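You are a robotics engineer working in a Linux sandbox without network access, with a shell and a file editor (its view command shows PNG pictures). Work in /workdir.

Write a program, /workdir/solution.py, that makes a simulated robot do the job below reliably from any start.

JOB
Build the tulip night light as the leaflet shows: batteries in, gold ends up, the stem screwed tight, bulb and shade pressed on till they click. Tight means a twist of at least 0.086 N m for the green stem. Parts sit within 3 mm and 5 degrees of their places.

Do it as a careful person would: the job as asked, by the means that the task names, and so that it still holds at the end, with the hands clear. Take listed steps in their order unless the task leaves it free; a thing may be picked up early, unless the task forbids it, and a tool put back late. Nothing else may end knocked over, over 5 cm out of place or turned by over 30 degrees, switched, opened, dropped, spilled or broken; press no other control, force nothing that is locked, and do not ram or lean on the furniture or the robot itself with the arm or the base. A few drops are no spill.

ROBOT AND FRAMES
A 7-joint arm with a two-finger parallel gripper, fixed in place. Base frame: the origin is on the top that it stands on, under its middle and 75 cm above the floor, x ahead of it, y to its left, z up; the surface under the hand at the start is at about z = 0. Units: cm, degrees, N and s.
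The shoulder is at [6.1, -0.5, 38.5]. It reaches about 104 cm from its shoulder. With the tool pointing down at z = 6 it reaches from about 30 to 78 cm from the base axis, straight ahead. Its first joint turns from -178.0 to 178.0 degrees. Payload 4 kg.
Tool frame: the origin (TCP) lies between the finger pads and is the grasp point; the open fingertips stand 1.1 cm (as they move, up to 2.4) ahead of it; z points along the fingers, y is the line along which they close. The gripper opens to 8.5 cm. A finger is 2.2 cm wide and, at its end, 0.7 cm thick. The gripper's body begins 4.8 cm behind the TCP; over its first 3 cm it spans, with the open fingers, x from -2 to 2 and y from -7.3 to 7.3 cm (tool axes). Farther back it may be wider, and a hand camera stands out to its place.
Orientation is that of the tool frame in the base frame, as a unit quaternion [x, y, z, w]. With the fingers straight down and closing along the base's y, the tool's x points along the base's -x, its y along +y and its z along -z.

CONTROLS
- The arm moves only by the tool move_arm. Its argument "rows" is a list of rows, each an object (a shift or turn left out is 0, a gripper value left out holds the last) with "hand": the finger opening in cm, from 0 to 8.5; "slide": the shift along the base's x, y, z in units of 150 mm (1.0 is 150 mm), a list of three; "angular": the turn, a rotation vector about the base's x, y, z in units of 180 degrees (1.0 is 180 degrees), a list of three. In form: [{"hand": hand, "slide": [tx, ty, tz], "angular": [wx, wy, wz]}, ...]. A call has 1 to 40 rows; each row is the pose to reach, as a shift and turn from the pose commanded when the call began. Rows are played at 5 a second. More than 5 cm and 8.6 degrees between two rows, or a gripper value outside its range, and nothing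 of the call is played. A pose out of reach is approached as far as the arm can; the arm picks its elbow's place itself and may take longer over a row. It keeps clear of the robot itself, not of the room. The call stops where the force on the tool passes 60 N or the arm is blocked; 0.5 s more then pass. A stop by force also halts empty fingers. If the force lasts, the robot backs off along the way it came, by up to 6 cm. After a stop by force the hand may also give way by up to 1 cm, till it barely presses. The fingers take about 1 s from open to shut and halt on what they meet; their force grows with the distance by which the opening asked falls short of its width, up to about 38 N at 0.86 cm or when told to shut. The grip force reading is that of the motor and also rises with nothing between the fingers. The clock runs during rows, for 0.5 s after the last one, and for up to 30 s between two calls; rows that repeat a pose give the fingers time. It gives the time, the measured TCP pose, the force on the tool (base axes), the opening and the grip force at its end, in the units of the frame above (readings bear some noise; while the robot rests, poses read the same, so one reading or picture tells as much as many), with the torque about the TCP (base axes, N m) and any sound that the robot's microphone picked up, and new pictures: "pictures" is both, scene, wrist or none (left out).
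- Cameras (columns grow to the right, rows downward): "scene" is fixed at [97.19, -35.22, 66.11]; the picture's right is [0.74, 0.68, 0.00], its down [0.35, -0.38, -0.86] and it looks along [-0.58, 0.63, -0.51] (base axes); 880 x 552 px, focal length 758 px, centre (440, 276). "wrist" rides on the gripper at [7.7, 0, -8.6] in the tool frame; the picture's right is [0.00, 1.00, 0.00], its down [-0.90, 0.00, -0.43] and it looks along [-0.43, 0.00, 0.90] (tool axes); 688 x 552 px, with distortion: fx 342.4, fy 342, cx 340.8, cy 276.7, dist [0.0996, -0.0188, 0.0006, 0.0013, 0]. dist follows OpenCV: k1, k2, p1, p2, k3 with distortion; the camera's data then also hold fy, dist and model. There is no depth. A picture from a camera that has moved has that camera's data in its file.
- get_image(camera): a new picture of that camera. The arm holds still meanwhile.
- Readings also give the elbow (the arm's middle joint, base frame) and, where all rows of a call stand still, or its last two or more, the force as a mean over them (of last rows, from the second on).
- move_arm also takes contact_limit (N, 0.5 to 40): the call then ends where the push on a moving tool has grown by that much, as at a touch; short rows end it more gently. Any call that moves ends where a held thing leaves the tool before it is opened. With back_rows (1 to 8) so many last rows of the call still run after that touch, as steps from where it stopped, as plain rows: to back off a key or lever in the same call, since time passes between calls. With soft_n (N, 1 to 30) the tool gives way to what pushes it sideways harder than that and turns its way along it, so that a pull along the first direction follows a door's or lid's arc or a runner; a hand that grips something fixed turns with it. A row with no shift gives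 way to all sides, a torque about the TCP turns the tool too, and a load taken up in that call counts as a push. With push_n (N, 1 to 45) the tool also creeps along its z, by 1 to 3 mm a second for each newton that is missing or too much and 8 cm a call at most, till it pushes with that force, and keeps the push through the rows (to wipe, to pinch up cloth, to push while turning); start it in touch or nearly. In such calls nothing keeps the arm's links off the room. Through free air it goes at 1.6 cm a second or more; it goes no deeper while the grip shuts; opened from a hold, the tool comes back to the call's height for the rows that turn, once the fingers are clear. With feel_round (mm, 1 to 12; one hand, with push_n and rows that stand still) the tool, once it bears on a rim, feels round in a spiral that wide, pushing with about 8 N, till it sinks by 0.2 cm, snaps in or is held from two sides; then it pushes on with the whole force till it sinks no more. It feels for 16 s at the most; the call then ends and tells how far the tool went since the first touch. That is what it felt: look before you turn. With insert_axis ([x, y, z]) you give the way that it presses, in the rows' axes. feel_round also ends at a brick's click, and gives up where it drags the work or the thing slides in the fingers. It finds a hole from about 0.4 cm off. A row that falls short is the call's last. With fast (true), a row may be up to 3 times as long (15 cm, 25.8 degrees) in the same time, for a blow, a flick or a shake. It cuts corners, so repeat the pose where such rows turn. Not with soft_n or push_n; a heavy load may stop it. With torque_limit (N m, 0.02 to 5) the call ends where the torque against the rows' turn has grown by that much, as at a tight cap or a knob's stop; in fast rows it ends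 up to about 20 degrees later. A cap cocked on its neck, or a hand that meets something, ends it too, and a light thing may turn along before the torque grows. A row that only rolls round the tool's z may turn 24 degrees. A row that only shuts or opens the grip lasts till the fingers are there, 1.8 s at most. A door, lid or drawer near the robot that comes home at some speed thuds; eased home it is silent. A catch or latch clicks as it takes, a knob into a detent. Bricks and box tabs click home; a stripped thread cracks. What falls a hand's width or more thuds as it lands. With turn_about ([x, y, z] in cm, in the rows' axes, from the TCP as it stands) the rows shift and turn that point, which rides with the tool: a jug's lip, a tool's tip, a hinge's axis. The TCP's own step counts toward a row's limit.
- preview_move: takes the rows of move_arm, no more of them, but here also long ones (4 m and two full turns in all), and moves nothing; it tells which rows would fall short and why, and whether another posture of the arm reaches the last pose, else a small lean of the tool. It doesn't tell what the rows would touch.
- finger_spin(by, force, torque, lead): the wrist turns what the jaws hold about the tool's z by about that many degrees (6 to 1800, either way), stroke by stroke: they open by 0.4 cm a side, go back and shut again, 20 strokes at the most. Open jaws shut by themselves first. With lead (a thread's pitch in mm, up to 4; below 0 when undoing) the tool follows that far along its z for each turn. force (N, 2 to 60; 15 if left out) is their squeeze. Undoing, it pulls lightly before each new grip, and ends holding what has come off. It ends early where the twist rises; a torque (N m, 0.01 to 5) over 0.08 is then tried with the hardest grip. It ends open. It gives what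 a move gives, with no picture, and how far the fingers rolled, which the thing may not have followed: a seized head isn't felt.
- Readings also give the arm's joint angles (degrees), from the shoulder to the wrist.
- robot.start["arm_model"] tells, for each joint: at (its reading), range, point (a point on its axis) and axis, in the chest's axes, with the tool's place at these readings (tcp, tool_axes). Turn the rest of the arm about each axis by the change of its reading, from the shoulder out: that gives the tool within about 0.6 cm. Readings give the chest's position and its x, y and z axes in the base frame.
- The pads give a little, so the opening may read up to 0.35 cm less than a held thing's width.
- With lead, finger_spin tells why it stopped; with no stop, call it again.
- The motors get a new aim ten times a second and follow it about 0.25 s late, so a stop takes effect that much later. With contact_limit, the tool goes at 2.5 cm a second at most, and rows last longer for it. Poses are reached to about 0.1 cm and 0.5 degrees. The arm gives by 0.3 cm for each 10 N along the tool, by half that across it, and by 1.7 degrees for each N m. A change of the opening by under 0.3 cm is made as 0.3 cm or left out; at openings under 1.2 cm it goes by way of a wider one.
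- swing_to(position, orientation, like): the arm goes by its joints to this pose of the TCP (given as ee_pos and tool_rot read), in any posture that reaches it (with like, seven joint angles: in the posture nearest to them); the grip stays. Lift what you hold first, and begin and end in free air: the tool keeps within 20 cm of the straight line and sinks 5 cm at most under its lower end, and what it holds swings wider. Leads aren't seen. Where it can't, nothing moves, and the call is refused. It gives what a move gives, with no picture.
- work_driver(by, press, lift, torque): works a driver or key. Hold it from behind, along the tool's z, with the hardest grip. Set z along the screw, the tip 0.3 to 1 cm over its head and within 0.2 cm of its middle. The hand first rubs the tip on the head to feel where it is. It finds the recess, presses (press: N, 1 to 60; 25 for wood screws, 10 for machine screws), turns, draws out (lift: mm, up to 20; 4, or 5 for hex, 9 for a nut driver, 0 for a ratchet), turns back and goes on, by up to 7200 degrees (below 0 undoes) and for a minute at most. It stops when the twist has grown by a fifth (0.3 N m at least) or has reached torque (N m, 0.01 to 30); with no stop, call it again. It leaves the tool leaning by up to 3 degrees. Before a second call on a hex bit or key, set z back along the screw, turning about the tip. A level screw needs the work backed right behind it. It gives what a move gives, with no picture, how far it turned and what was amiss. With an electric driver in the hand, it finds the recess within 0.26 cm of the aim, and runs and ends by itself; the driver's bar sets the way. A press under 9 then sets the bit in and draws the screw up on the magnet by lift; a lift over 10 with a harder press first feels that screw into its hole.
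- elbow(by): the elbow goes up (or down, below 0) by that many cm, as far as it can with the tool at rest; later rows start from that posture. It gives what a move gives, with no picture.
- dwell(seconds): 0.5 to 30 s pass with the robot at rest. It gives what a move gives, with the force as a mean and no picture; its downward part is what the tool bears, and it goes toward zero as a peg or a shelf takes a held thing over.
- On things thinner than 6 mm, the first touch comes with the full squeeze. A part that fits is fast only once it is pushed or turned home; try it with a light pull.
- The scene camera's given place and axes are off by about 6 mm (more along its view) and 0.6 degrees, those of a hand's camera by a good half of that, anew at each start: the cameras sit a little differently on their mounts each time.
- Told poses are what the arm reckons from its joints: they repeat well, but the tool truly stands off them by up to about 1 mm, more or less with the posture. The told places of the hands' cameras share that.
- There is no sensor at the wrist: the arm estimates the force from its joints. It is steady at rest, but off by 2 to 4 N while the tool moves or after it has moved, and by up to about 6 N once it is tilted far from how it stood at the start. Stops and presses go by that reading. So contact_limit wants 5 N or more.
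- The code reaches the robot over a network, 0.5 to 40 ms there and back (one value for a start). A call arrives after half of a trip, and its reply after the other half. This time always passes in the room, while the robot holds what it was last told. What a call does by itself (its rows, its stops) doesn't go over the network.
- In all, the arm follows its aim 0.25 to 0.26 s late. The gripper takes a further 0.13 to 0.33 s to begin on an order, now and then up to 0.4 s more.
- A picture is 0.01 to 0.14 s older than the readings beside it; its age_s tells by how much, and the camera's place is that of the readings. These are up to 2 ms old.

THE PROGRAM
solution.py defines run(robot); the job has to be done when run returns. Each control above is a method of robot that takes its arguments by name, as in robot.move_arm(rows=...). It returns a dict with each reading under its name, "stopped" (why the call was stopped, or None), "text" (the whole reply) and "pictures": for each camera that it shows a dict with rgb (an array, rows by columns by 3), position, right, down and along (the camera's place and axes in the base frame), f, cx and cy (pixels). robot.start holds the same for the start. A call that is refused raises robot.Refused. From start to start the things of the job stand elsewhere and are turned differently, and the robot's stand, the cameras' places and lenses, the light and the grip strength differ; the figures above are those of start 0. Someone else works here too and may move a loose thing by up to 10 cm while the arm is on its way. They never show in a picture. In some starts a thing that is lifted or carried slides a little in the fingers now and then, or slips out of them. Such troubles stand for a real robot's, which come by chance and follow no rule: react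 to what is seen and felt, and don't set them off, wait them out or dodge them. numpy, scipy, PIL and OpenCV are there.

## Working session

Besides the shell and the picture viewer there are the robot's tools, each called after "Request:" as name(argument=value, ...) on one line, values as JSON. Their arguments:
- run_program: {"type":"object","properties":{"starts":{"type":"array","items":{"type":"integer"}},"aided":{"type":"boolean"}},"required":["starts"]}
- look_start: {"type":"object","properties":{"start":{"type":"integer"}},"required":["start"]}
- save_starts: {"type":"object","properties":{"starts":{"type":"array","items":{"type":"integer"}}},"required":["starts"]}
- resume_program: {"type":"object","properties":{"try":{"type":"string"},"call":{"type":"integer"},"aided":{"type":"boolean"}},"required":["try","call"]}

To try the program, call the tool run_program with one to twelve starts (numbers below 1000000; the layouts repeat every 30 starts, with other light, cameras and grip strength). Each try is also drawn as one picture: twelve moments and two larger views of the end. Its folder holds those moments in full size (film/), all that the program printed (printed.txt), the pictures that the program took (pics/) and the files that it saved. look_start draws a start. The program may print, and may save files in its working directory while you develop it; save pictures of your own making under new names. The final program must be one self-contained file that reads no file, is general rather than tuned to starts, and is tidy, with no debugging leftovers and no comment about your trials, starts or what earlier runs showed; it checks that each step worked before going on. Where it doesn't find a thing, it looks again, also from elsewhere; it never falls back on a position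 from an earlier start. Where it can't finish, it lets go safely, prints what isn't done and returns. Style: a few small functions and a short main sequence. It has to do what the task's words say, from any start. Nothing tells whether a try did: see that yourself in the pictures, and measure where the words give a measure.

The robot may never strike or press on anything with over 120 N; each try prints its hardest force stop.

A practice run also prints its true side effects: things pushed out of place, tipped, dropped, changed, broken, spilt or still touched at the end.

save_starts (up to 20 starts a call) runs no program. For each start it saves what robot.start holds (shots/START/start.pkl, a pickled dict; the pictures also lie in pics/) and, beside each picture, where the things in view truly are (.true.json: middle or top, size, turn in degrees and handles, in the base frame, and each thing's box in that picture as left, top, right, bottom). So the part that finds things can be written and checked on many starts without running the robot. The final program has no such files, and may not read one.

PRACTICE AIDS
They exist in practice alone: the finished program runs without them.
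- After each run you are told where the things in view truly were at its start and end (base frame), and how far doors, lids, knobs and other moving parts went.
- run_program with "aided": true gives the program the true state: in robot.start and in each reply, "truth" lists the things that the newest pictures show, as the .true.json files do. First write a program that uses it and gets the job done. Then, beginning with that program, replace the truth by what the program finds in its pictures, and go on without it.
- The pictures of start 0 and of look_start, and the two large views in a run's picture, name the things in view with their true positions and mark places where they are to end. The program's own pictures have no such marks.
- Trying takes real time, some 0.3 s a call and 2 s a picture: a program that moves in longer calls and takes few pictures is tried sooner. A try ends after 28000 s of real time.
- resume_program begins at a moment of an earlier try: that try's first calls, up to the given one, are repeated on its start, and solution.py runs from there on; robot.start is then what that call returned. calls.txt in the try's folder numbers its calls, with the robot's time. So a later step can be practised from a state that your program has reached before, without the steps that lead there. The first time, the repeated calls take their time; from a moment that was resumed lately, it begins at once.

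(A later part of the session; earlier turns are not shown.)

```bash
cd /workdir && ls -la . src dev && cat src/10_shapes.py src/20_arm.py
```

```text
.:
total 80
drwxr-xr-x  9 agent agent  4096 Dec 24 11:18 .
drwxr-xr-x 22 root  root   4096 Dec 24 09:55 ..
drwxr-xr-x  2 agent agent  4096 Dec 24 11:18 __pycache__
drwxr-xr-x  2 agent agent  4096 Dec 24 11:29 dev
drwxr-xr-x  2 agent agent  4096 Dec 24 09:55 pics
drwxr-xr-x 13 agent agent  4096 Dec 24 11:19 runs
drwxr-xr-x 52 agent agent  4096 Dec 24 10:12 shots
-rw-r--r--  1 agent agent 43327 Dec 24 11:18 solution.py
drwxr-xr-x  2 agent agent  4096 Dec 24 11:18 src
drwxr-xr-x  3 agent agent  4096 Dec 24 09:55 start0

dev:
total 96
drwxr-xr-x 2 agent agent 4096 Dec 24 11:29 .
drwxr-xr-x 9 agent agent 4096 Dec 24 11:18 ..
-rwxr-xr-x 1 agent agent  250 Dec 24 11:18 build.sh
-rw-r--r-- 1 agent agent 5819 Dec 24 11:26 bundle.py
-rw-r--r-- 1 agent agent 1640 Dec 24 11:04 col.py
-rw-r--r-- 1 agent agent  811 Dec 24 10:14 e1.py
-rw-r--r-- 1 agent agent 1620 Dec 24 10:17 e2.py
-rw-r--r-- 1 agent agent 2106 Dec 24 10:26 e3.py
-rw-r--r-- 1 agent agent 2145 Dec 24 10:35 e4.py
-rw-r--r-- 1 agent agent 2146 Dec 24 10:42 e5.py
-rw-r--r-- 1 agent agent 4454 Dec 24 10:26 lib0.py
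-rw-r--r-- 1 agent agent 1381 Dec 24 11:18 m1.py
-rw-r--r-- 1 agent agent  874 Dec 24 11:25 prof.json
-rw-r--r-- 1 agent agent 2613 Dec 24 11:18 proxy.py
-rw-r--r-- 1 agent agent 2946 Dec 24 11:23 rec.py
-rw-r--r-- 1 agent agent 1213 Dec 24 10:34 rect.py
-rw-r--r-- 1 agent agent  519 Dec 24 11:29 t_arm.py
-rw-r--r-- 1 agent agent 1019 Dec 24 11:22 t_ik.py
-rw-r--r-- 1 agent agent 2154 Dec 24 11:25 t_leaf.py
-rw-r--r-- 1 agent agent  700 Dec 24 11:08 t_mat.py
-rw-r--r-- 1 agent agent 1043 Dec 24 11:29 t_search.py
-rw-r--r-- 1 agent agent  939 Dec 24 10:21 vw.py

src:
total 56
drwxr-xr-x 2 agent agent 4096 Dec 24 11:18 .
drwxr-xr-x 9 agent agent 4096 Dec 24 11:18 ..
-rw-r--r-- 1 agent agent 8157 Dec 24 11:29 10_shapes.py
-rw-r--r-- 1 agent agent 6449 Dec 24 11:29 20_arm.py
-rw-r--r-- 1 agent agent 6328 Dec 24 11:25 30_vision.py
-rw-r--r-- 1 agent agent 7180 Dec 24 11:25 40_fit.py
-rw-r--r-- 1 agent agent 5271 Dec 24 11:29 50_bench.py
-rw-r--r-- 1 agent agent 7228 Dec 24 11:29 60_hand.py
"""Build the tulip night light. Lengths are in cm, angles in degrees, poses are 4 x 4 matrices."""
import itertools
import math
from collections import namedtuple

import cv2
import numpy as np
from scipy.spatial import cKDTree
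from scipy.spatial.transform import Rotation

X, Y, Z = np.eye(3)


class Trouble(Exception):
    """A step could not be done."""


# ---------------------------------------------------------------- geometry

def pose(position=(0, 0, 0), rotation=np.eye(3)):
    matrix = np.eye(4)
    matrix[:3, :3], matrix[:3, 3] = rotation, position
    return matrix


def shift(*offset):
    return pose(np.ravel(offset))


def turn(axis, angle=1.0):
    return pose(rotation=Rotation.from_rotvec(np.multiply(axis, angle), degrees=True).as_matrix())


def turn_vector(matrix):
    return Rotation.from_matrix(matrix[:3, :3]).as_rotvec(degrees=True)


def turn_onto(source, target):
    """The shortest turn that takes one unit vector onto another."""
    axis = np.cross(source, target)
    if norm(axis) < 1e-6:
        axis = np.cross(source, X if abs(source[0]) < 0.9 else Y)
    return turn(axis / norm(axis), angle_between(source, target))


def about(point, rotation):
    return shift(point) @ rotation @ shift(-np.asarray(point))


def inverse(matrix):
    return np.linalg.inv(matrix)


def moved(matrix, points):
    return np.asarray(points) @ matrix[:3, :3].T + matrix[:3, 3]


def norm(vectors):
    return np.linalg.norm(vectors, axis=-1)


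def angle_between(a, b):
    return math.degrees(math.acos(np.clip(np.dot(a, b) / norm(a) / norm(b), -1, 1)))


def heading(vector):
    return math.degrees(math.atan2(vector[1], vector[0]))


def tilt(matrix):
    return angle_between(matrix[:3, 2], Z)


def ramp(value, low, high):
    return np.clip((value - low) / (high - low), 0, 1)


def cheapest(options, surcharge):
    """The best of (cost, option) pairs, working out the slow surcharge only where it matters; (inf, None) if none."""
    best = math.inf, None
    for cost, option in sorted(options, key=lambda pair: pair[0]):
        if cost >= best[0]:
            break
        cost += surcharge(option)
        if cost < best[0]:
            best = cost, option
    return best


# ---------------------------------------------------------------- the kit

def lathe(*profile, x=0.0):
    """Surface points of a convex body of revolution, from (radius, height) pairs."""
    outline = np.array([(0, profile[0][1]), *profile, (0, profile[-1][1])], float)
    points = []
    for a, b in zip(outline, outline[1:]):
        for radius, z in np.linspace(a, b, int(norm(b - a) / 1.2) + 1, endpoint=False):
            angles = np.linspace(0, 2 * np.pi, 8 * math.ceil(2.5 * radius ** 0.5) or 1, endpoint=False)
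            points += [(x + radius * math.cos(t), radius * math.sin(t), z) for t in angles]
    return np.array(points)


def leaf(side):
    root, tip, face = np.array([(1.07, 0, 1.7), (4.98, 0, 6.05), (-0.074, 0, 0.067)]) * [side, 1, 1]
    widths = [0.3, 0.77, 1.08, 1.2, 1.28, 1.2, 1.05, 0.8, 0.55, 0.2]
    return np.array([middle + across * width * Y + depth * face
                     for middle, width in zip(np.linspace(root, tip, len(widths)), widths)
                     for across in (-1, 0, 1) for depth in (-1, 1)])


def box(low, high, step=100.0):
    return np.array(list(itertools.product(*[np.linspace(a, b, int((b - a) / step) + 2) for a, b in zip(low, high)])))


HOLE_OFFSET = 2.1
POT_TOP = 5.2

# Each thing as convex pieces of one colour each. Its origin is the middle of its foot, z runs along its axis.
SHAPES = {
    "pot": [("hole", lathe((0.75, 5.03), x=HOLE_OFFSET)), ("hole", lathe((0.75, 5.03), x=-HOLE_OFFSET)),
            ("cream", lathe((4.17, 0), (4.71, 4.92), (4.62, 5.17))), ("", lathe((0.5, POT_TOP), (0.5, 8.3), (0.25, 9.7)))],
    "battery": [("blue", lathe((0.68, 0), (0.68, 3.55))), ("gold", lathe((0.69, 3.55), (0.7, 4.83)))],
    "cover": [("brown", lathe((4, 0), (4, 1.82), (1.5, 2.2))), ("brown", lathe((1.5, 2.2), (1.5, 3.4))),
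              ("dark", lathe((0.53, 3.4)))],
    "stem": [("green", lathe((1.38, 0), (1.41, 1.7), (0.6, 1.83))), ("green", lathe((0.58, 1.8), (0.59, 8.81))),
             ("gold", lathe((0.42, 8.9), (0.42, 9.7), (0.32, 9.94)))],
    "ring": [("green", lathe((1.2, 0), (1.2, 2.2))), ("green", leaf(1)), ("green", leaf(-1)), ("", lathe((0.7, 2.2)))],
    "bulb": [("yellow", lathe((0.9, 1.1), (0.9, 2.23), (0.75, 2.68), (0.4, 2.97))),
             ("white", lathe((0.92, 0.5), (0.9, 1.1))), ("white", lathe((1.2, 0), (1.42, 0.34), (1.42, 0.42)))],
    "shade": [("purple", lathe((1.65, 0), (2.23, 0.73), (2.46, 1.85), (2.27, 3.5), (1.85, 4.48), (1.18, 5.33))),
              ("dark", lathe((0.86, 5.17))), ("dark", lathe((0.92, 0.05)))],
    "stand": [("wood", box((-5, -2.2, 0), (5, 2.2, 1.8), 1.2))],
}
MAT = np.array([26, 17, 0.6])  # half length, half width, thickness

# The ways in which a part can lie when it doesn't stand, as turn vectors.
RESTS = {"battery": [90 * Y, 180 * Y], "stem": [96 * Y], "ring": [91 * X, 58 * Y], "bulb": [104 * Y],
         "shade": [60 * Y, 90 * Y, 109 * Y, 180 * Y]}

# Where the pads take a thing (z: the way they come, y: the way they close), its width there, how far the
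# fingertips reach past that place, and the step by which the hand may be turned about z. The first is for mounting.
Hold = namedtuple("Hold", "site width depth step")


def round_hold(height, width, depth):
    return Hold(shift(0, 0, height) @ turn(X, 180), width, depth, 15)


def leaf_hold(side):
    return Hold(turn(Z, side) @ shift(3.1, 0, 3.95) @ turn(Y, -138) @ turn(Z, 90), 0.25, 1.1, 180)


HOLDS = {
    "pot": [round_hold(7.0, 1.0, 1.1)],
    "battery": [round_hold(3.9, 1.4, 1.1), round_hold(2.7, 1.4, 1.1)],
    "cover": [round_hold(3.05, 3.05, 0.5)],
    "stem": [round_hold(6.2, 1.2, 1.1), round_hold(3.8, 1.2, 1.1), round_hold(0.9, 2.8, 1.1)],
    "ring": [round_hold(1.6, 2.4, 0.7), leaf_hold(0), leaf_hold(180)],
    "bulb": [round_hold(1.75, 1.8, 1.0)],
    "shade": [round_hold(1.9, 4.9, 0.9)],
}


def finger_tip(opening):
    """How far ahead of the TCP the fingertips are: the linkage swings them on an arc."""
    return math.sqrt(5.715 ** 2 - (opening / 2 - 0.55) ** 2) - 3.28


def hand_boxes(opening):
    """The hand's half with y > 0 as (low, high) boxes: pad, finger, links, palm, then the parts behind the camera."""
    half, tip = opening / 2, finger_tip(opening)
    return np.array([[(-1.1, half, tip - 3.75), (1.1, half + 0.7, tip)],
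                     [(-1.0, half + 0.5, tip - 3.75), (1.0, half + 1.35, tip - 0.6)],
                     [(-2, half + 0.05, -4.8), (2, 5 + 0.55 * half, tip - 3.75)],
                     [(-2.1, 0, -9.3), (2.1, 7.3, -4.8)],
                     [(-3.8, 0, -26), (3.8, 3.8, -9.3)], [(-4.8, 0, -36), (4.8, 4.8, -26)],
                     [(-5.8, 0, -12), (9.7, 2.1, -8.2)], [(3.5, 0, -16.6), (7.8, 4.6, -14)]])


def box_corners(boxes):
    """The corners of such boxes and of their mirror images."""
    corners = np.where(box((0, 0, 0), (1, 1, 1))[None] > 0, boxes[:, 1:], boxes[:, :1])
    return np.concatenate([corners, corners * [1, -1, 1]])


class Thing:
    """A part of the kit, with the latest sights of it. Its pose is None while it isn't known."""

    def __init__(self, kind):
        self.kind, self.pose, self.pieces, self.sights = kind, None, list(SHAPES[kind]), []

    def points(self):
        return np.vstack([points for _, points in self.pieces])

    def colours(self):
        """Those of its colours by which it can be told from its surroundings."""
        return list(dict.fromkeys(colour for colour, _ in self.pieces if colour and colour not in COMMON))

    def body(self):
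        return moved(self.pose, self.points())

    def middle(self):
        return self.body().mean(0)

    def attitudes(self):
        round_about = range(0, 360, 15)
        upright = round_about if self.kind in ("pot", "ring", "stand") else [0]
        return [[turn(Z, yaw) for yaw in upright]] + [
            [turn(Z, yaw) @ turn(rest) for yaw in (round_about if norm(rest) < 180 else [0])]
            for rest in RESTS.get(self.kind, [])]


# ---------------------------------------------------------------- the arm

DOWN = turn(X, 180)  # fingers down, camera on the side away from the robot


def rows_between(a, b, step):
    return max(norm(b[:3, 3] - a[:3, 3]) / step, norm(turn_vector(b @ inverse(a))) / 7.5)


def straight(start, goal, step):
    offset, rotation = goal[:3, 3] - start[:3, 3], turn_vector(goal @ inverse(start))
    return [pose(start[:3, 3] + offset * share, (turn(rotation, share) @ start)[:3, :3])
            for share in np.linspace(0, 1, math.ceil(rows_between(start, goal, step) + 1e-6) + 1)[1:]]


class Arm:
    """The robot's controls in terms of absolute tool poses, and its kinematics."""

    def __init__(self, robot):
        self.robot, self.state, self.heard = robot, robot.start, ""
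        self.aim = self.home = self.tool
        model = robot.start["arm_model"]
        self.zero, self.axes = np.array(model["at"]), np.array(model["axis"], float)
        self.pivots = np.add(model["point"], robot.start["chest position"])
        self.shoulder = np.array([*self.pivots[0, :2], self.pivots[1, 2]])
        self.upper, self.lower = norm(self.pivots[3] - self.pivots[1]), norm(self.pivots[5] - self.pivots[3])
        self.hand = norm(self.home[:3, 3] - self.pivots[5])
        self.span = (26.0, self.upper + self.lower - 0.8)

    @property
    def tool(self):
        return pose(self.state["ee_pos"], Rotation.from_quat(self.state["tool_rot"]).as_matrix())

    @property
    def width(self):
        return self.state["gripper_width"]

    def call(self, control, **arguments):
        """Use a control; False if it was stopped."""
        try:
            self.state = getattr(self.robot, control)(**arguments)
        except self.robot.Refused as refusal:
            self.aim = self.tool
            raise Trouble(f"{control} was refused: {refusal}") from None
        self.heard += " ".join(line for line in self.state["text"].splitlines() if line.startswith("heard"))
        off = inverse(self.aim) @ self.tool
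        if self.state["stopped"] or norm(off[:3, 3]) > 0.25 or norm(turn_vector(off)) > 1.5:
            self.aim = self.tool
        return not self.state["stopped"]

    def line(self, goal, step=3.0, **options):
        """Go straight to a pose; False if the arm stopped on the way."""
        path = straight(self.aim, goal, step) + [goal]
        for first in range(0, len(path), 40):
            rows = [{"slide": list((tool[:3, 3] - self.aim[:3, 3]) / 15),
                     "angular": list(turn_vector(tool @ inverse(self.aim)) / 180)} for tool in path[first:first + 40]]
            self.aim = path[first:first + 40][-1]
            if not self.call("move_arm", rows=rows, **options):
                return False
        return norm(self.tool[:3, 3] - goal[:3, 3]) < 0.6

    def swing(self, goal):
        """Go to a pose by the joints, ending with the elbow up."""
        self.aim = goal
        return self.call("swing_to", position=list(goal[:3, 3]), like=list(self.solve(goal, self.posture(goal))),
                         orientation=list(Rotation.from_matrix(goal[:3, :3]).as_quat()))

    def grip(self, opening):
        self.call("move_arm", rows=[{"hand": opening}, {}])

    def chain(self, joints):
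        """How each link is displaced from the start at these joint angles."""
        turns = [about(*joint) for joint in zip(self.pivots, map(turn, self.axes, joints - self.zero))]
        return list(itertools.accumulate(turns, np.matmul))

    def solve(self, tool, joints):
        """The joint angles near these that reach a pose, with the elbow's swivel kept."""
        joints = np.array(joints, float)
        for _ in range(8):
            links = self.chain(joints)
            now = links[-1] @ self.home
            axes = np.radians([link[:3, :3] @ axis for link, axis in zip(links, self.axes)])
            levers = now[:3, 3] - [moved(link, pivot) for link, pivot in zip(links, self.pivots)]
            slopes = np.c_[np.cross(axes, levers), 30 * axes].T * [1, 1, 0, 1, 1, 1, 1]
            error = np.r_[tool[:3, 3] - now[:3, 3], 30 * np.radians(turn_vector(tool @ inverse(now)))]
            joints += slopes.T @ np.linalg.solve(slopes @ slopes.T + 1e-3 * np.eye(6), error)
        return joints

    def sweep(self, start, goal):
        """The tool's poses during a swing."""
        ends = self.solve(start, self.state["joint angles"]), self.solve(goal, self.posture(goal))
        count = int(np.abs(ends[1] - ends[0])[:6].max() / 2.5) + 12
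        return [self.chain(joints)[-1] @ self.home for joints in np.linspace(*ends, count)]

    def wrist(self, tool):
        return tool[:3, 3] - self.hand * tool[:3, 2] - self.shoulder

    def posture(self, tool):
        """Roughly the joint angles that reach a pose with the elbow up."""
        wrist = self.wrist(tool)
        span = np.clip(norm(wrist), *self.span)
        inner = [math.degrees(math.acos((a * a + span * span - b * b) / (2 * a * span)))
                 for a, b in ((self.upper, self.lower), (self.lower, self.upper))]
        bearing, lean = heading(wrist), angle_between(wrist, Z)
        local = turn(Y, -lean - inner[1]) @ turn(Z, -bearing) @ tool
        twist = (heading(local[:2, 2]) + 90) % 180 - 90
        local = turn(Z, -twist) @ local
        roll = math.degrees(math.atan2(local[1, 0], -local[1, 1]))
        return np.array([bearing, lean - inner[0], 0, sum(inner), -twist, heading(local[[2, 0], 2]), roll])

    def strain(self, tool):
        """How awkward a pose is for the arm: 0 is easy, infinite is out of reach."""
        span = norm(self.wrist(tool))
        if not self.span[0] <= span <= self.span[1]:
            return math.inf
        twist, bend, roll = self.posture(tool)[4:]
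        if abs(roll) > 150 or abs(bend) > 108:
            return math.inf
        return ((roll / 115) ** 4 + (bend / 100) ** 6 + (twist / 70) ** 4 + 2 * ramp(bend, 25, 0)
                + 2 * ramp(span, self.span[1] - 2, self.span[1]))

    def raised(self, tool, height):
        """The pose lifted to at least this height, and drawn in or out level as far as the arm's reach needs."""
        tool = shift(0, 0, max(0, height - tool[2, 3])) @ tool
        wrist = self.wrist(tool)
        low, high = (math.sqrt(max(span ** 2 - wrist[2] ** 2, 1)) for span in self.span)
        radius = norm(wrist[:2])
        return shift(*wrist[:2] * (np.clip(radius, low, high) / radius - 1), 0) @ tool
```

```bash
cd /workdir && cat src/30_vision.py src/40_fit.py
```

```text
# ---------------------------------------------------------------- pictures

# Hue and half its range, then the ranges of saturation and brightness, in white-balanced log colour ratios.
COLOURS = {
    "blue": (-126, 22, (0.4, 9), (0.03, 9)), "gold": (74, 24, (0.45, 9), (0.05, 9)),
    "green": (124, 24, (0.35, 9), (0.03, 9)), "purple": (-62, 28, (0.25, 9), (0.05, 9)),
    "brown": (35, 15, (0.3, 0.9), (0.04, 0.7)), "yellow": (83, 20, (0.14, 0.55), (0.25, 9)),
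    "wood": (61, 9, (0.35, 0.8), (0.2, 9)), "mat": (48, 28, (0.1, 0.32), (0.15, 0.8)),
    "cream": (0, 999, (-9, 0.16), (0.5, 9)), "white": (0, 999, (-9, 0.16), (0.4, 9)),
    "black": (0, 999, (-9, 9), (-9, 0.35)), "dark": (0, 999, (-9, 9), (-9, 0.17)),
}
COMMON = ("cream", "white", "dark")  # colours that the table and the shadows have too


class Camera:
    """What is learnt about a camera in the run: what white looks like and how it sits off its told place."""

    def __init__(self):
        self.white, self.mount = None, np.eye(4)


def told_pose(picture):
    return pose(picture["position"], Rotation.from_matrix(
        np.column_stack([picture[axis] for axis in ("right", "down", "along")])).as_matrix())


class View:
    """A picture with its camera, and the corners of the boxes that the hand filled when it was taken."""

    def __init__(self, picture, camera, hand=()):
        self.camera, self.told, self.hand, self.matches = camera, told_pose(picture), hand, {}
        self.focal = np.array([picture["f"], picture.get("fy", picture["f"])])
        self.centre = np.array([picture["cx"], picture["cy"]])
        self.distortion = np.array(picture.get("dist", np.zeros(5)), float)
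        raw = picture["rgb"].astype(np.float32) + 2
        if camera.white is None:
            some = raw[::4, ::4].reshape(-1, 3)
            camera.white = np.median(some[some.sum(1) >= np.percentile(some.sum(1), 70)], axis=0)
        self.rgb = raw / camera.white
        self.size = np.array(raw.shape[1::-1])

    @property
    def pose(self):
        return self.told @ self.camera.mount

    def depth(self, points):
        return (points - self.pose[:3, 3]) @ self.pose[:3, 2]

    def project(self, points):
        camera = self.pose
        local = (points - camera[:3, 3]) @ camera[:3, :3]
        depth = np.maximum(local[..., 2], 0.5)
        x, y = local[..., 0] / depth, local[..., 1] / depth
        k1, k2, p1, p2, _ = self.distortion
        r2 = np.minimum(x * x + y * y, 4)
        gain = 1 + k1 * r2 + k2 * r2 * r2 + 2 * np.clip(p1 * y + p2 * x, -0.01, 0.01)
        return np.stack([x * gain + p2 * r2, y * gain + p1 * r2], -1) * self.focal + self.centre

    def on_level(self, pixels, height):
        """Where the rays of these pixels meet a level plane."""
        flat = cv2.undistortPoints(((pixels - self.centre) / self.focal)[:, None], np.eye(3), self.distortion)[:, 0]
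        rays = np.c_[flat, np.ones(len(flat))] @ self.pose[:3, :3].T
        return self.pose[:3, 3] + rays * (height - self.pose[2, 3]) / np.minimum(rays[:, 2:], -1e-3)

    def match(self, colour):
        """How well each pixel has a colour, from 0 to 1."""
        if colour not in self.matches:
            self.matches[colour] = self.holes() if colour == "hole" else self.coloured(*COLOURS[colour])
        return self.matches[colour]

    def coloured(self, hue, spread, saturation, brightness):
        smooth = cv2.GaussianBlur(self.rgb, (0, 0), 0.7)
        red, green, blue = cv2.split(np.log(smooth))
        strength, shade = cv2.cartToPolar(red - green, green - blue, angleInDegrees=True)
        light = (smooth[..., 0] + smooth[..., 1] + smooth[..., 2]) / 3
        match = ramp(np.abs((shade - hue + 180) % 360 - 180), 1.25 * spread, 0.75 * spread)
        for value, (low, high) in ((strength, saturation), (light, brightness)):
            match *= ramp(value, low - 0.15 * abs(low), low + 0.15 * abs(low)) * ramp(value, 1.15 * high, 0.85 * high)
        return match

    def holes(self):
        """Dark spots within bright surroundings."""
        light = cv2.GaussianBlur(self.rgb[..., 1], (0, 0), 0.7)
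        size = 2 * int(1.4 * self.focal[0] / max(self.pose[2, 3] - POT_TOP, 10)) + 1
        around = cv2.morphologyEx(light, cv2.MORPH_CLOSE, np.ones((size, size), np.uint8))
        return ramp(light / around, 0.85, 0.6) * ramp(around, 0.5, 0.7)


def sample(image, pixels, blend=cv2.INTER_LINEAR):
    """The image's values at an array of sub-pixel places."""
    flat = pixels.reshape(-1, 2).astype(np.float32)
    grid = np.resize(flat, (len(flat) // 1024 + 1, min(1024, len(flat) + 1), 2))
    values = cv2.remap(image, grid, None, blend)
    return values.reshape(-1, *image.shape[2:])[:len(flat)].reshape(*pixels.shape[:-1], *image.shape[2:])


def paint(image, pixels, value):
    hull = cv2.convexHull(np.clip(pixels, -4000, 4000).astype(np.float32))
    cv2.fillConvexPoly(image, np.round(hull * 16).astype(np.int32), value, shift=4)


def find_mat(views, shoulder):
    """The mat's pose: y points from the robot's side to the wall, x along the mat."""
    cell = 0.5
    xs, ys = np.arange(-30, 130, cell), np.arange(-80, 80, cell)
    ground = np.stack([*np.meshgrid(xs, ys), np.full((len(ys), len(xs)), MAT[2])], -1)
    votes = []
    for view in views:
        free = 1 - view.match("black") * (1 - view.match("mat"))
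        votes.append(sample(view.match("mat") - 0.5 * free, view.project(ground)))
    evidence = np.mean(votes, axis=0).astype(np.float32)
    offsets = np.stack([*np.meshgrid(*[np.arange(-40, 40.1, cell)] * 2)], -1)

    def best_at(angle):
        outside = (np.abs(offsets @ turn(Z, angle)[:2, :2]) - MAT[:2]).max(-1)
        kernel = np.where(outside < -4, 0.2, np.clip(-outside / cell * 2, -1, 1)) * (outside < 4)
        scores = cv2.filter2D(evidence, -1, (2 * kernel / np.abs(kernel).sum()).astype(np.float32),
                              borderType=cv2.BORDER_CONSTANT)
        _, score, _, (column, row) = cv2.minMaxLoc(scores)
        return score, angle, xs[column], ys[row]

    coarse = max(best_at(angle) for angle in range(0, 180, 4))[1]
    score, angle, x, y = max(best_at(coarse + step) for step in np.arange(-3, 3.1, 0.5))
    mat = shift(x, y, 0) @ turn(Z, angle)
    if moved(inverse(mat), shoulder)[1] > 0:
        mat = mat @ turn(Z, 180)
    return mat, score



# ---------------------------------------------------------------- fitting shapes to pictures

Sight = namedtuple("Sight", "view free")  # a view and the pixels in which nothing hides the thing looked for


def draw(thing, view, margin):
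    """The thing's pieces from far to near, a small picture of their numbers, and that picture's corner."""
    eye = moved(inverse(thing.pose), view.pose[:3, 3])
    pieces = sorted(thing.pieces, key=lambda piece: -norm(piece[1].mean(0) - eye))
    pieces = [(colour, points, view.project(moved(thing.pose, points))) for colour, points in pieces]
    pixels = np.vstack([pixels for _, _, pixels in pieces])
    low = np.clip(pixels.min(0) - margin, 0, view.size - 1).astype(int)
    high = np.clip(pixels.max(0) + margin, low + 1, view.size).astype(int)
    numbers = np.zeros((high - low)[::-1], np.uint8)
    for number, (_, _, pixels) in enumerate(pieces, 1):
        paint(numbers, pixels - low, number)
    return pieces, numbers, low


def overlap(thing, sights):
    """How well the pictures' colours fill the thing's outline, and end there: from 0 to 1."""
    counts = {colour: np.zeros(3) for colour, _ in thing.pieces if colour}
    for view, free in sights:
        margin = int(1.2 * view.focal[0] / norm(view.pose[:3, 3] - thing.pose[:3, 3])) + 1
        pieces, numbers, (x, y) = draw(thing, view, margin)
        window = np.s_[y:y + numbers.shape[0], x:x + numbers.shape[1]]
        plain = (cv2.morphologyEx(numbers, cv2.MORPH_GRADIENT, np.ones((3, 3))) == 0) & free[window]
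        around = (cv2.dilate(numbers, np.ones((2 * margin + 1,) * 2)) > 0) & (numbers == 0) & plain
        for colour, count in counts.items():
            drawn = np.array([False] + [piece[0] == colour for piece in pieces])[numbers] & plain
            match = view.match(colour)[window]
            count += match[drawn].sum(), drawn.sum(), 0 if colour in COMMON else match[around].sum()
    shared, drawn, stray = np.array(list(counts.values())).T
    return np.sum(shared / (drawn + stray + 3) * drawn ** 0.3) / (np.sum(drawn ** 0.3) + 1e-6)


def outline(thing, sight):
    """Evenly spaced visible points on the thing's outline, with their outward normals and colours."""
    view, free = sight
    pieces, numbers, corner = draw(thing, view, 4)
    colours = np.array([""] + [piece[0] for piece in pieces])
    for number, (colour, points, pixels) in enumerate(pieces, 1):
        hull = cv2.convexHull(pixels.astype(np.float32), returnPoints=False)[:, 0]
        hull = np.r_[hull, hull[0]]
        run = np.r_[0, np.cumsum(norm(np.diff(pixels[hull], axis=0)))]
        places = np.linspace(0, run[-1], int(np.clip(run[-1] / 3, 12, 80)), endpoint=False)
        spots = np.column_stack([np.interp(places, run, column) for column in points[hull].T])
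        middles = view.project(moved(thing.pose, spots))
        normals = (np.roll(middles, -1, 0) - np.roll(middles, 1, 0))[:, ::-1] * [1, -1]
        normals /= norm(normals)[:, None] + 1e-9
        inner, outer = (sample(numbers, middles - corner + way * normals, cv2.INTER_NEAREST) for way in (-1.5, 2.5))
        visible = (inner == number) & (outer < number) & (colours[outer] != colour)
        for way in (-2, 2):
            visible &= sample(free.view(np.uint8), middles + way * normals, cv2.INTER_NEAREST) > 0
        if colour and visible.any():
            yield colour, spots[visible], middles[visible], normals[visible]


def edges(thing, sight, reach):
    """For points on the outline: the edge found across it within reach (pixels), and how clear that edge is."""
    found = [np.zeros((0, 8))]
    steps = np.arange(-reach - 3, reach + 3.1, 0.5)
    for colour, spots, middles, normals in outline(thing, sight):
        lines = middles[:, None] + normals[:, None] * steps[:, None]
        sideways = normals[:, None, ::-1] * [1, -1]
        rgb = sum(sample(sight.view.rgb, lines + way * sideways) for way in (-1, 0, 1)) / 3
        match = sample(sight.view.match(colour), lines)
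        slope = norm(rgb[:, 4:] - rgb[:, :-4])
        before, peak, after = slope[:, 3:-5], slope[:, 4:-4], slope[:, 5:-3]
        change = (0.15 + match[:, 1:-11]) * (1.2 - (0.3 if colour in COMMON else 1) * match[:, 11:-1])
        clear = (peak >= before) & (peak >= after) & (peak > 0.025)
        clarity = clear * change * peak / (peak + 0.1)
        best = np.arange(len(spots)), np.argmax(clarity * np.exp(-0.5 * (steps[6:-6] / reach) ** 2), axis=1)
        bend = before[best] - 2 * peak[best] + after[best] - 1e-9
        offsets = steps[6:-6][best[1]] + np.clip(0.25 * (before[best] - after[best]) / bend, -0.25, 0.25)
        found.append(np.c_[spots, normals, middles + normals * offsets[:, None], clarity[best]])
    return np.vstack(found)


def misfit(thing, sights, found):
    return np.concatenate([np.sum((sight.view.project(moved(thing.pose, rows[:, :3])) - rows[:, 5:7]) * rows[:, 3:5], 1)
                           for sight, rows in zip(sights, found)])


def nudge(numbers):
    return shift(numbers[:3]) @ turn(numbers[3:])


def fit(thing, sights, slack, axes=np.eye(4), reaches=(9, 5, 3, 2)):
    """Move the thing till its outline lies on the pictures' edges; gives the share of the outline that does.

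    Slack is how far it may be off: three shifts and three turns in these axes, and six more for the camera's mount."""
    camera = sights[-1].view.camera
    start, mount, slack = thing.pose, camera.mount, np.array(slack, float)
    frame = pose(thing.middle(), axes[:3, :3])

    def residuals(numbers):
        thing.pose = frame @ nudge((numbers * slack)[:6]) @ inverse(frame) @ start
        if len(slack) > 6:
            camera.mount = mount @ nudge((numbers * slack)[6:])
        return misfit(thing, sights, found)

    numbers, unit = np.zeros(len(slack)), np.eye(len(slack))
    for reach in reaches:
        found = [edges(thing, sight, reach) for sight in sights]
        clarity = np.concatenate([rows[:, 7] for rows in found])
        errors = residuals(numbers)
        slopes = np.column_stack([(residuals(numbers + 0.01 * step) - errors) / 0.01 for step in unit])
        step = np.zeros(len(slack))
        for _ in range(6):
            weights = clarity / (1 + ((errors + slopes @ step) / (0.3 * reach)) ** 2) / (0.35 * reach) ** 2
            step = -np.linalg.solve(slopes.T * weights @ slopes + unit, slopes.T * weights @ errors + numbers)
        numbers += step
        errors = residuals(numbers)
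    return np.sum(ramp(clarity, 0.05, 0.25) * np.exp(-(errors / 1.2) ** 2)) / (len(errors) + 10)


def patches(sight, colour, height):
    """Pixels at the middles of the patches of a colour, and halfway between neighbouring patches."""
    view, free = sight
    _, _, stats, middles = cv2.connectedComponentsWithStats(((view.match(colour) > 0.5) & free).view(np.uint8))
    scales = view.focal[0] / norm(view.on_level(middles, height) - view.pose[:3, 3])
    kept = [n for n in np.argsort(-stats[:, 4]) if n and 0.3 < stats[n, 4] / scales[n] ** 2 < 150][:50]
    return [(middles[a] + middles[b]) / 2 for a, b in itertools.combinations_with_replacement(kept, 2)
            if norm(middles[a] - middles[b]) < 5.5 * scales[a]]
```

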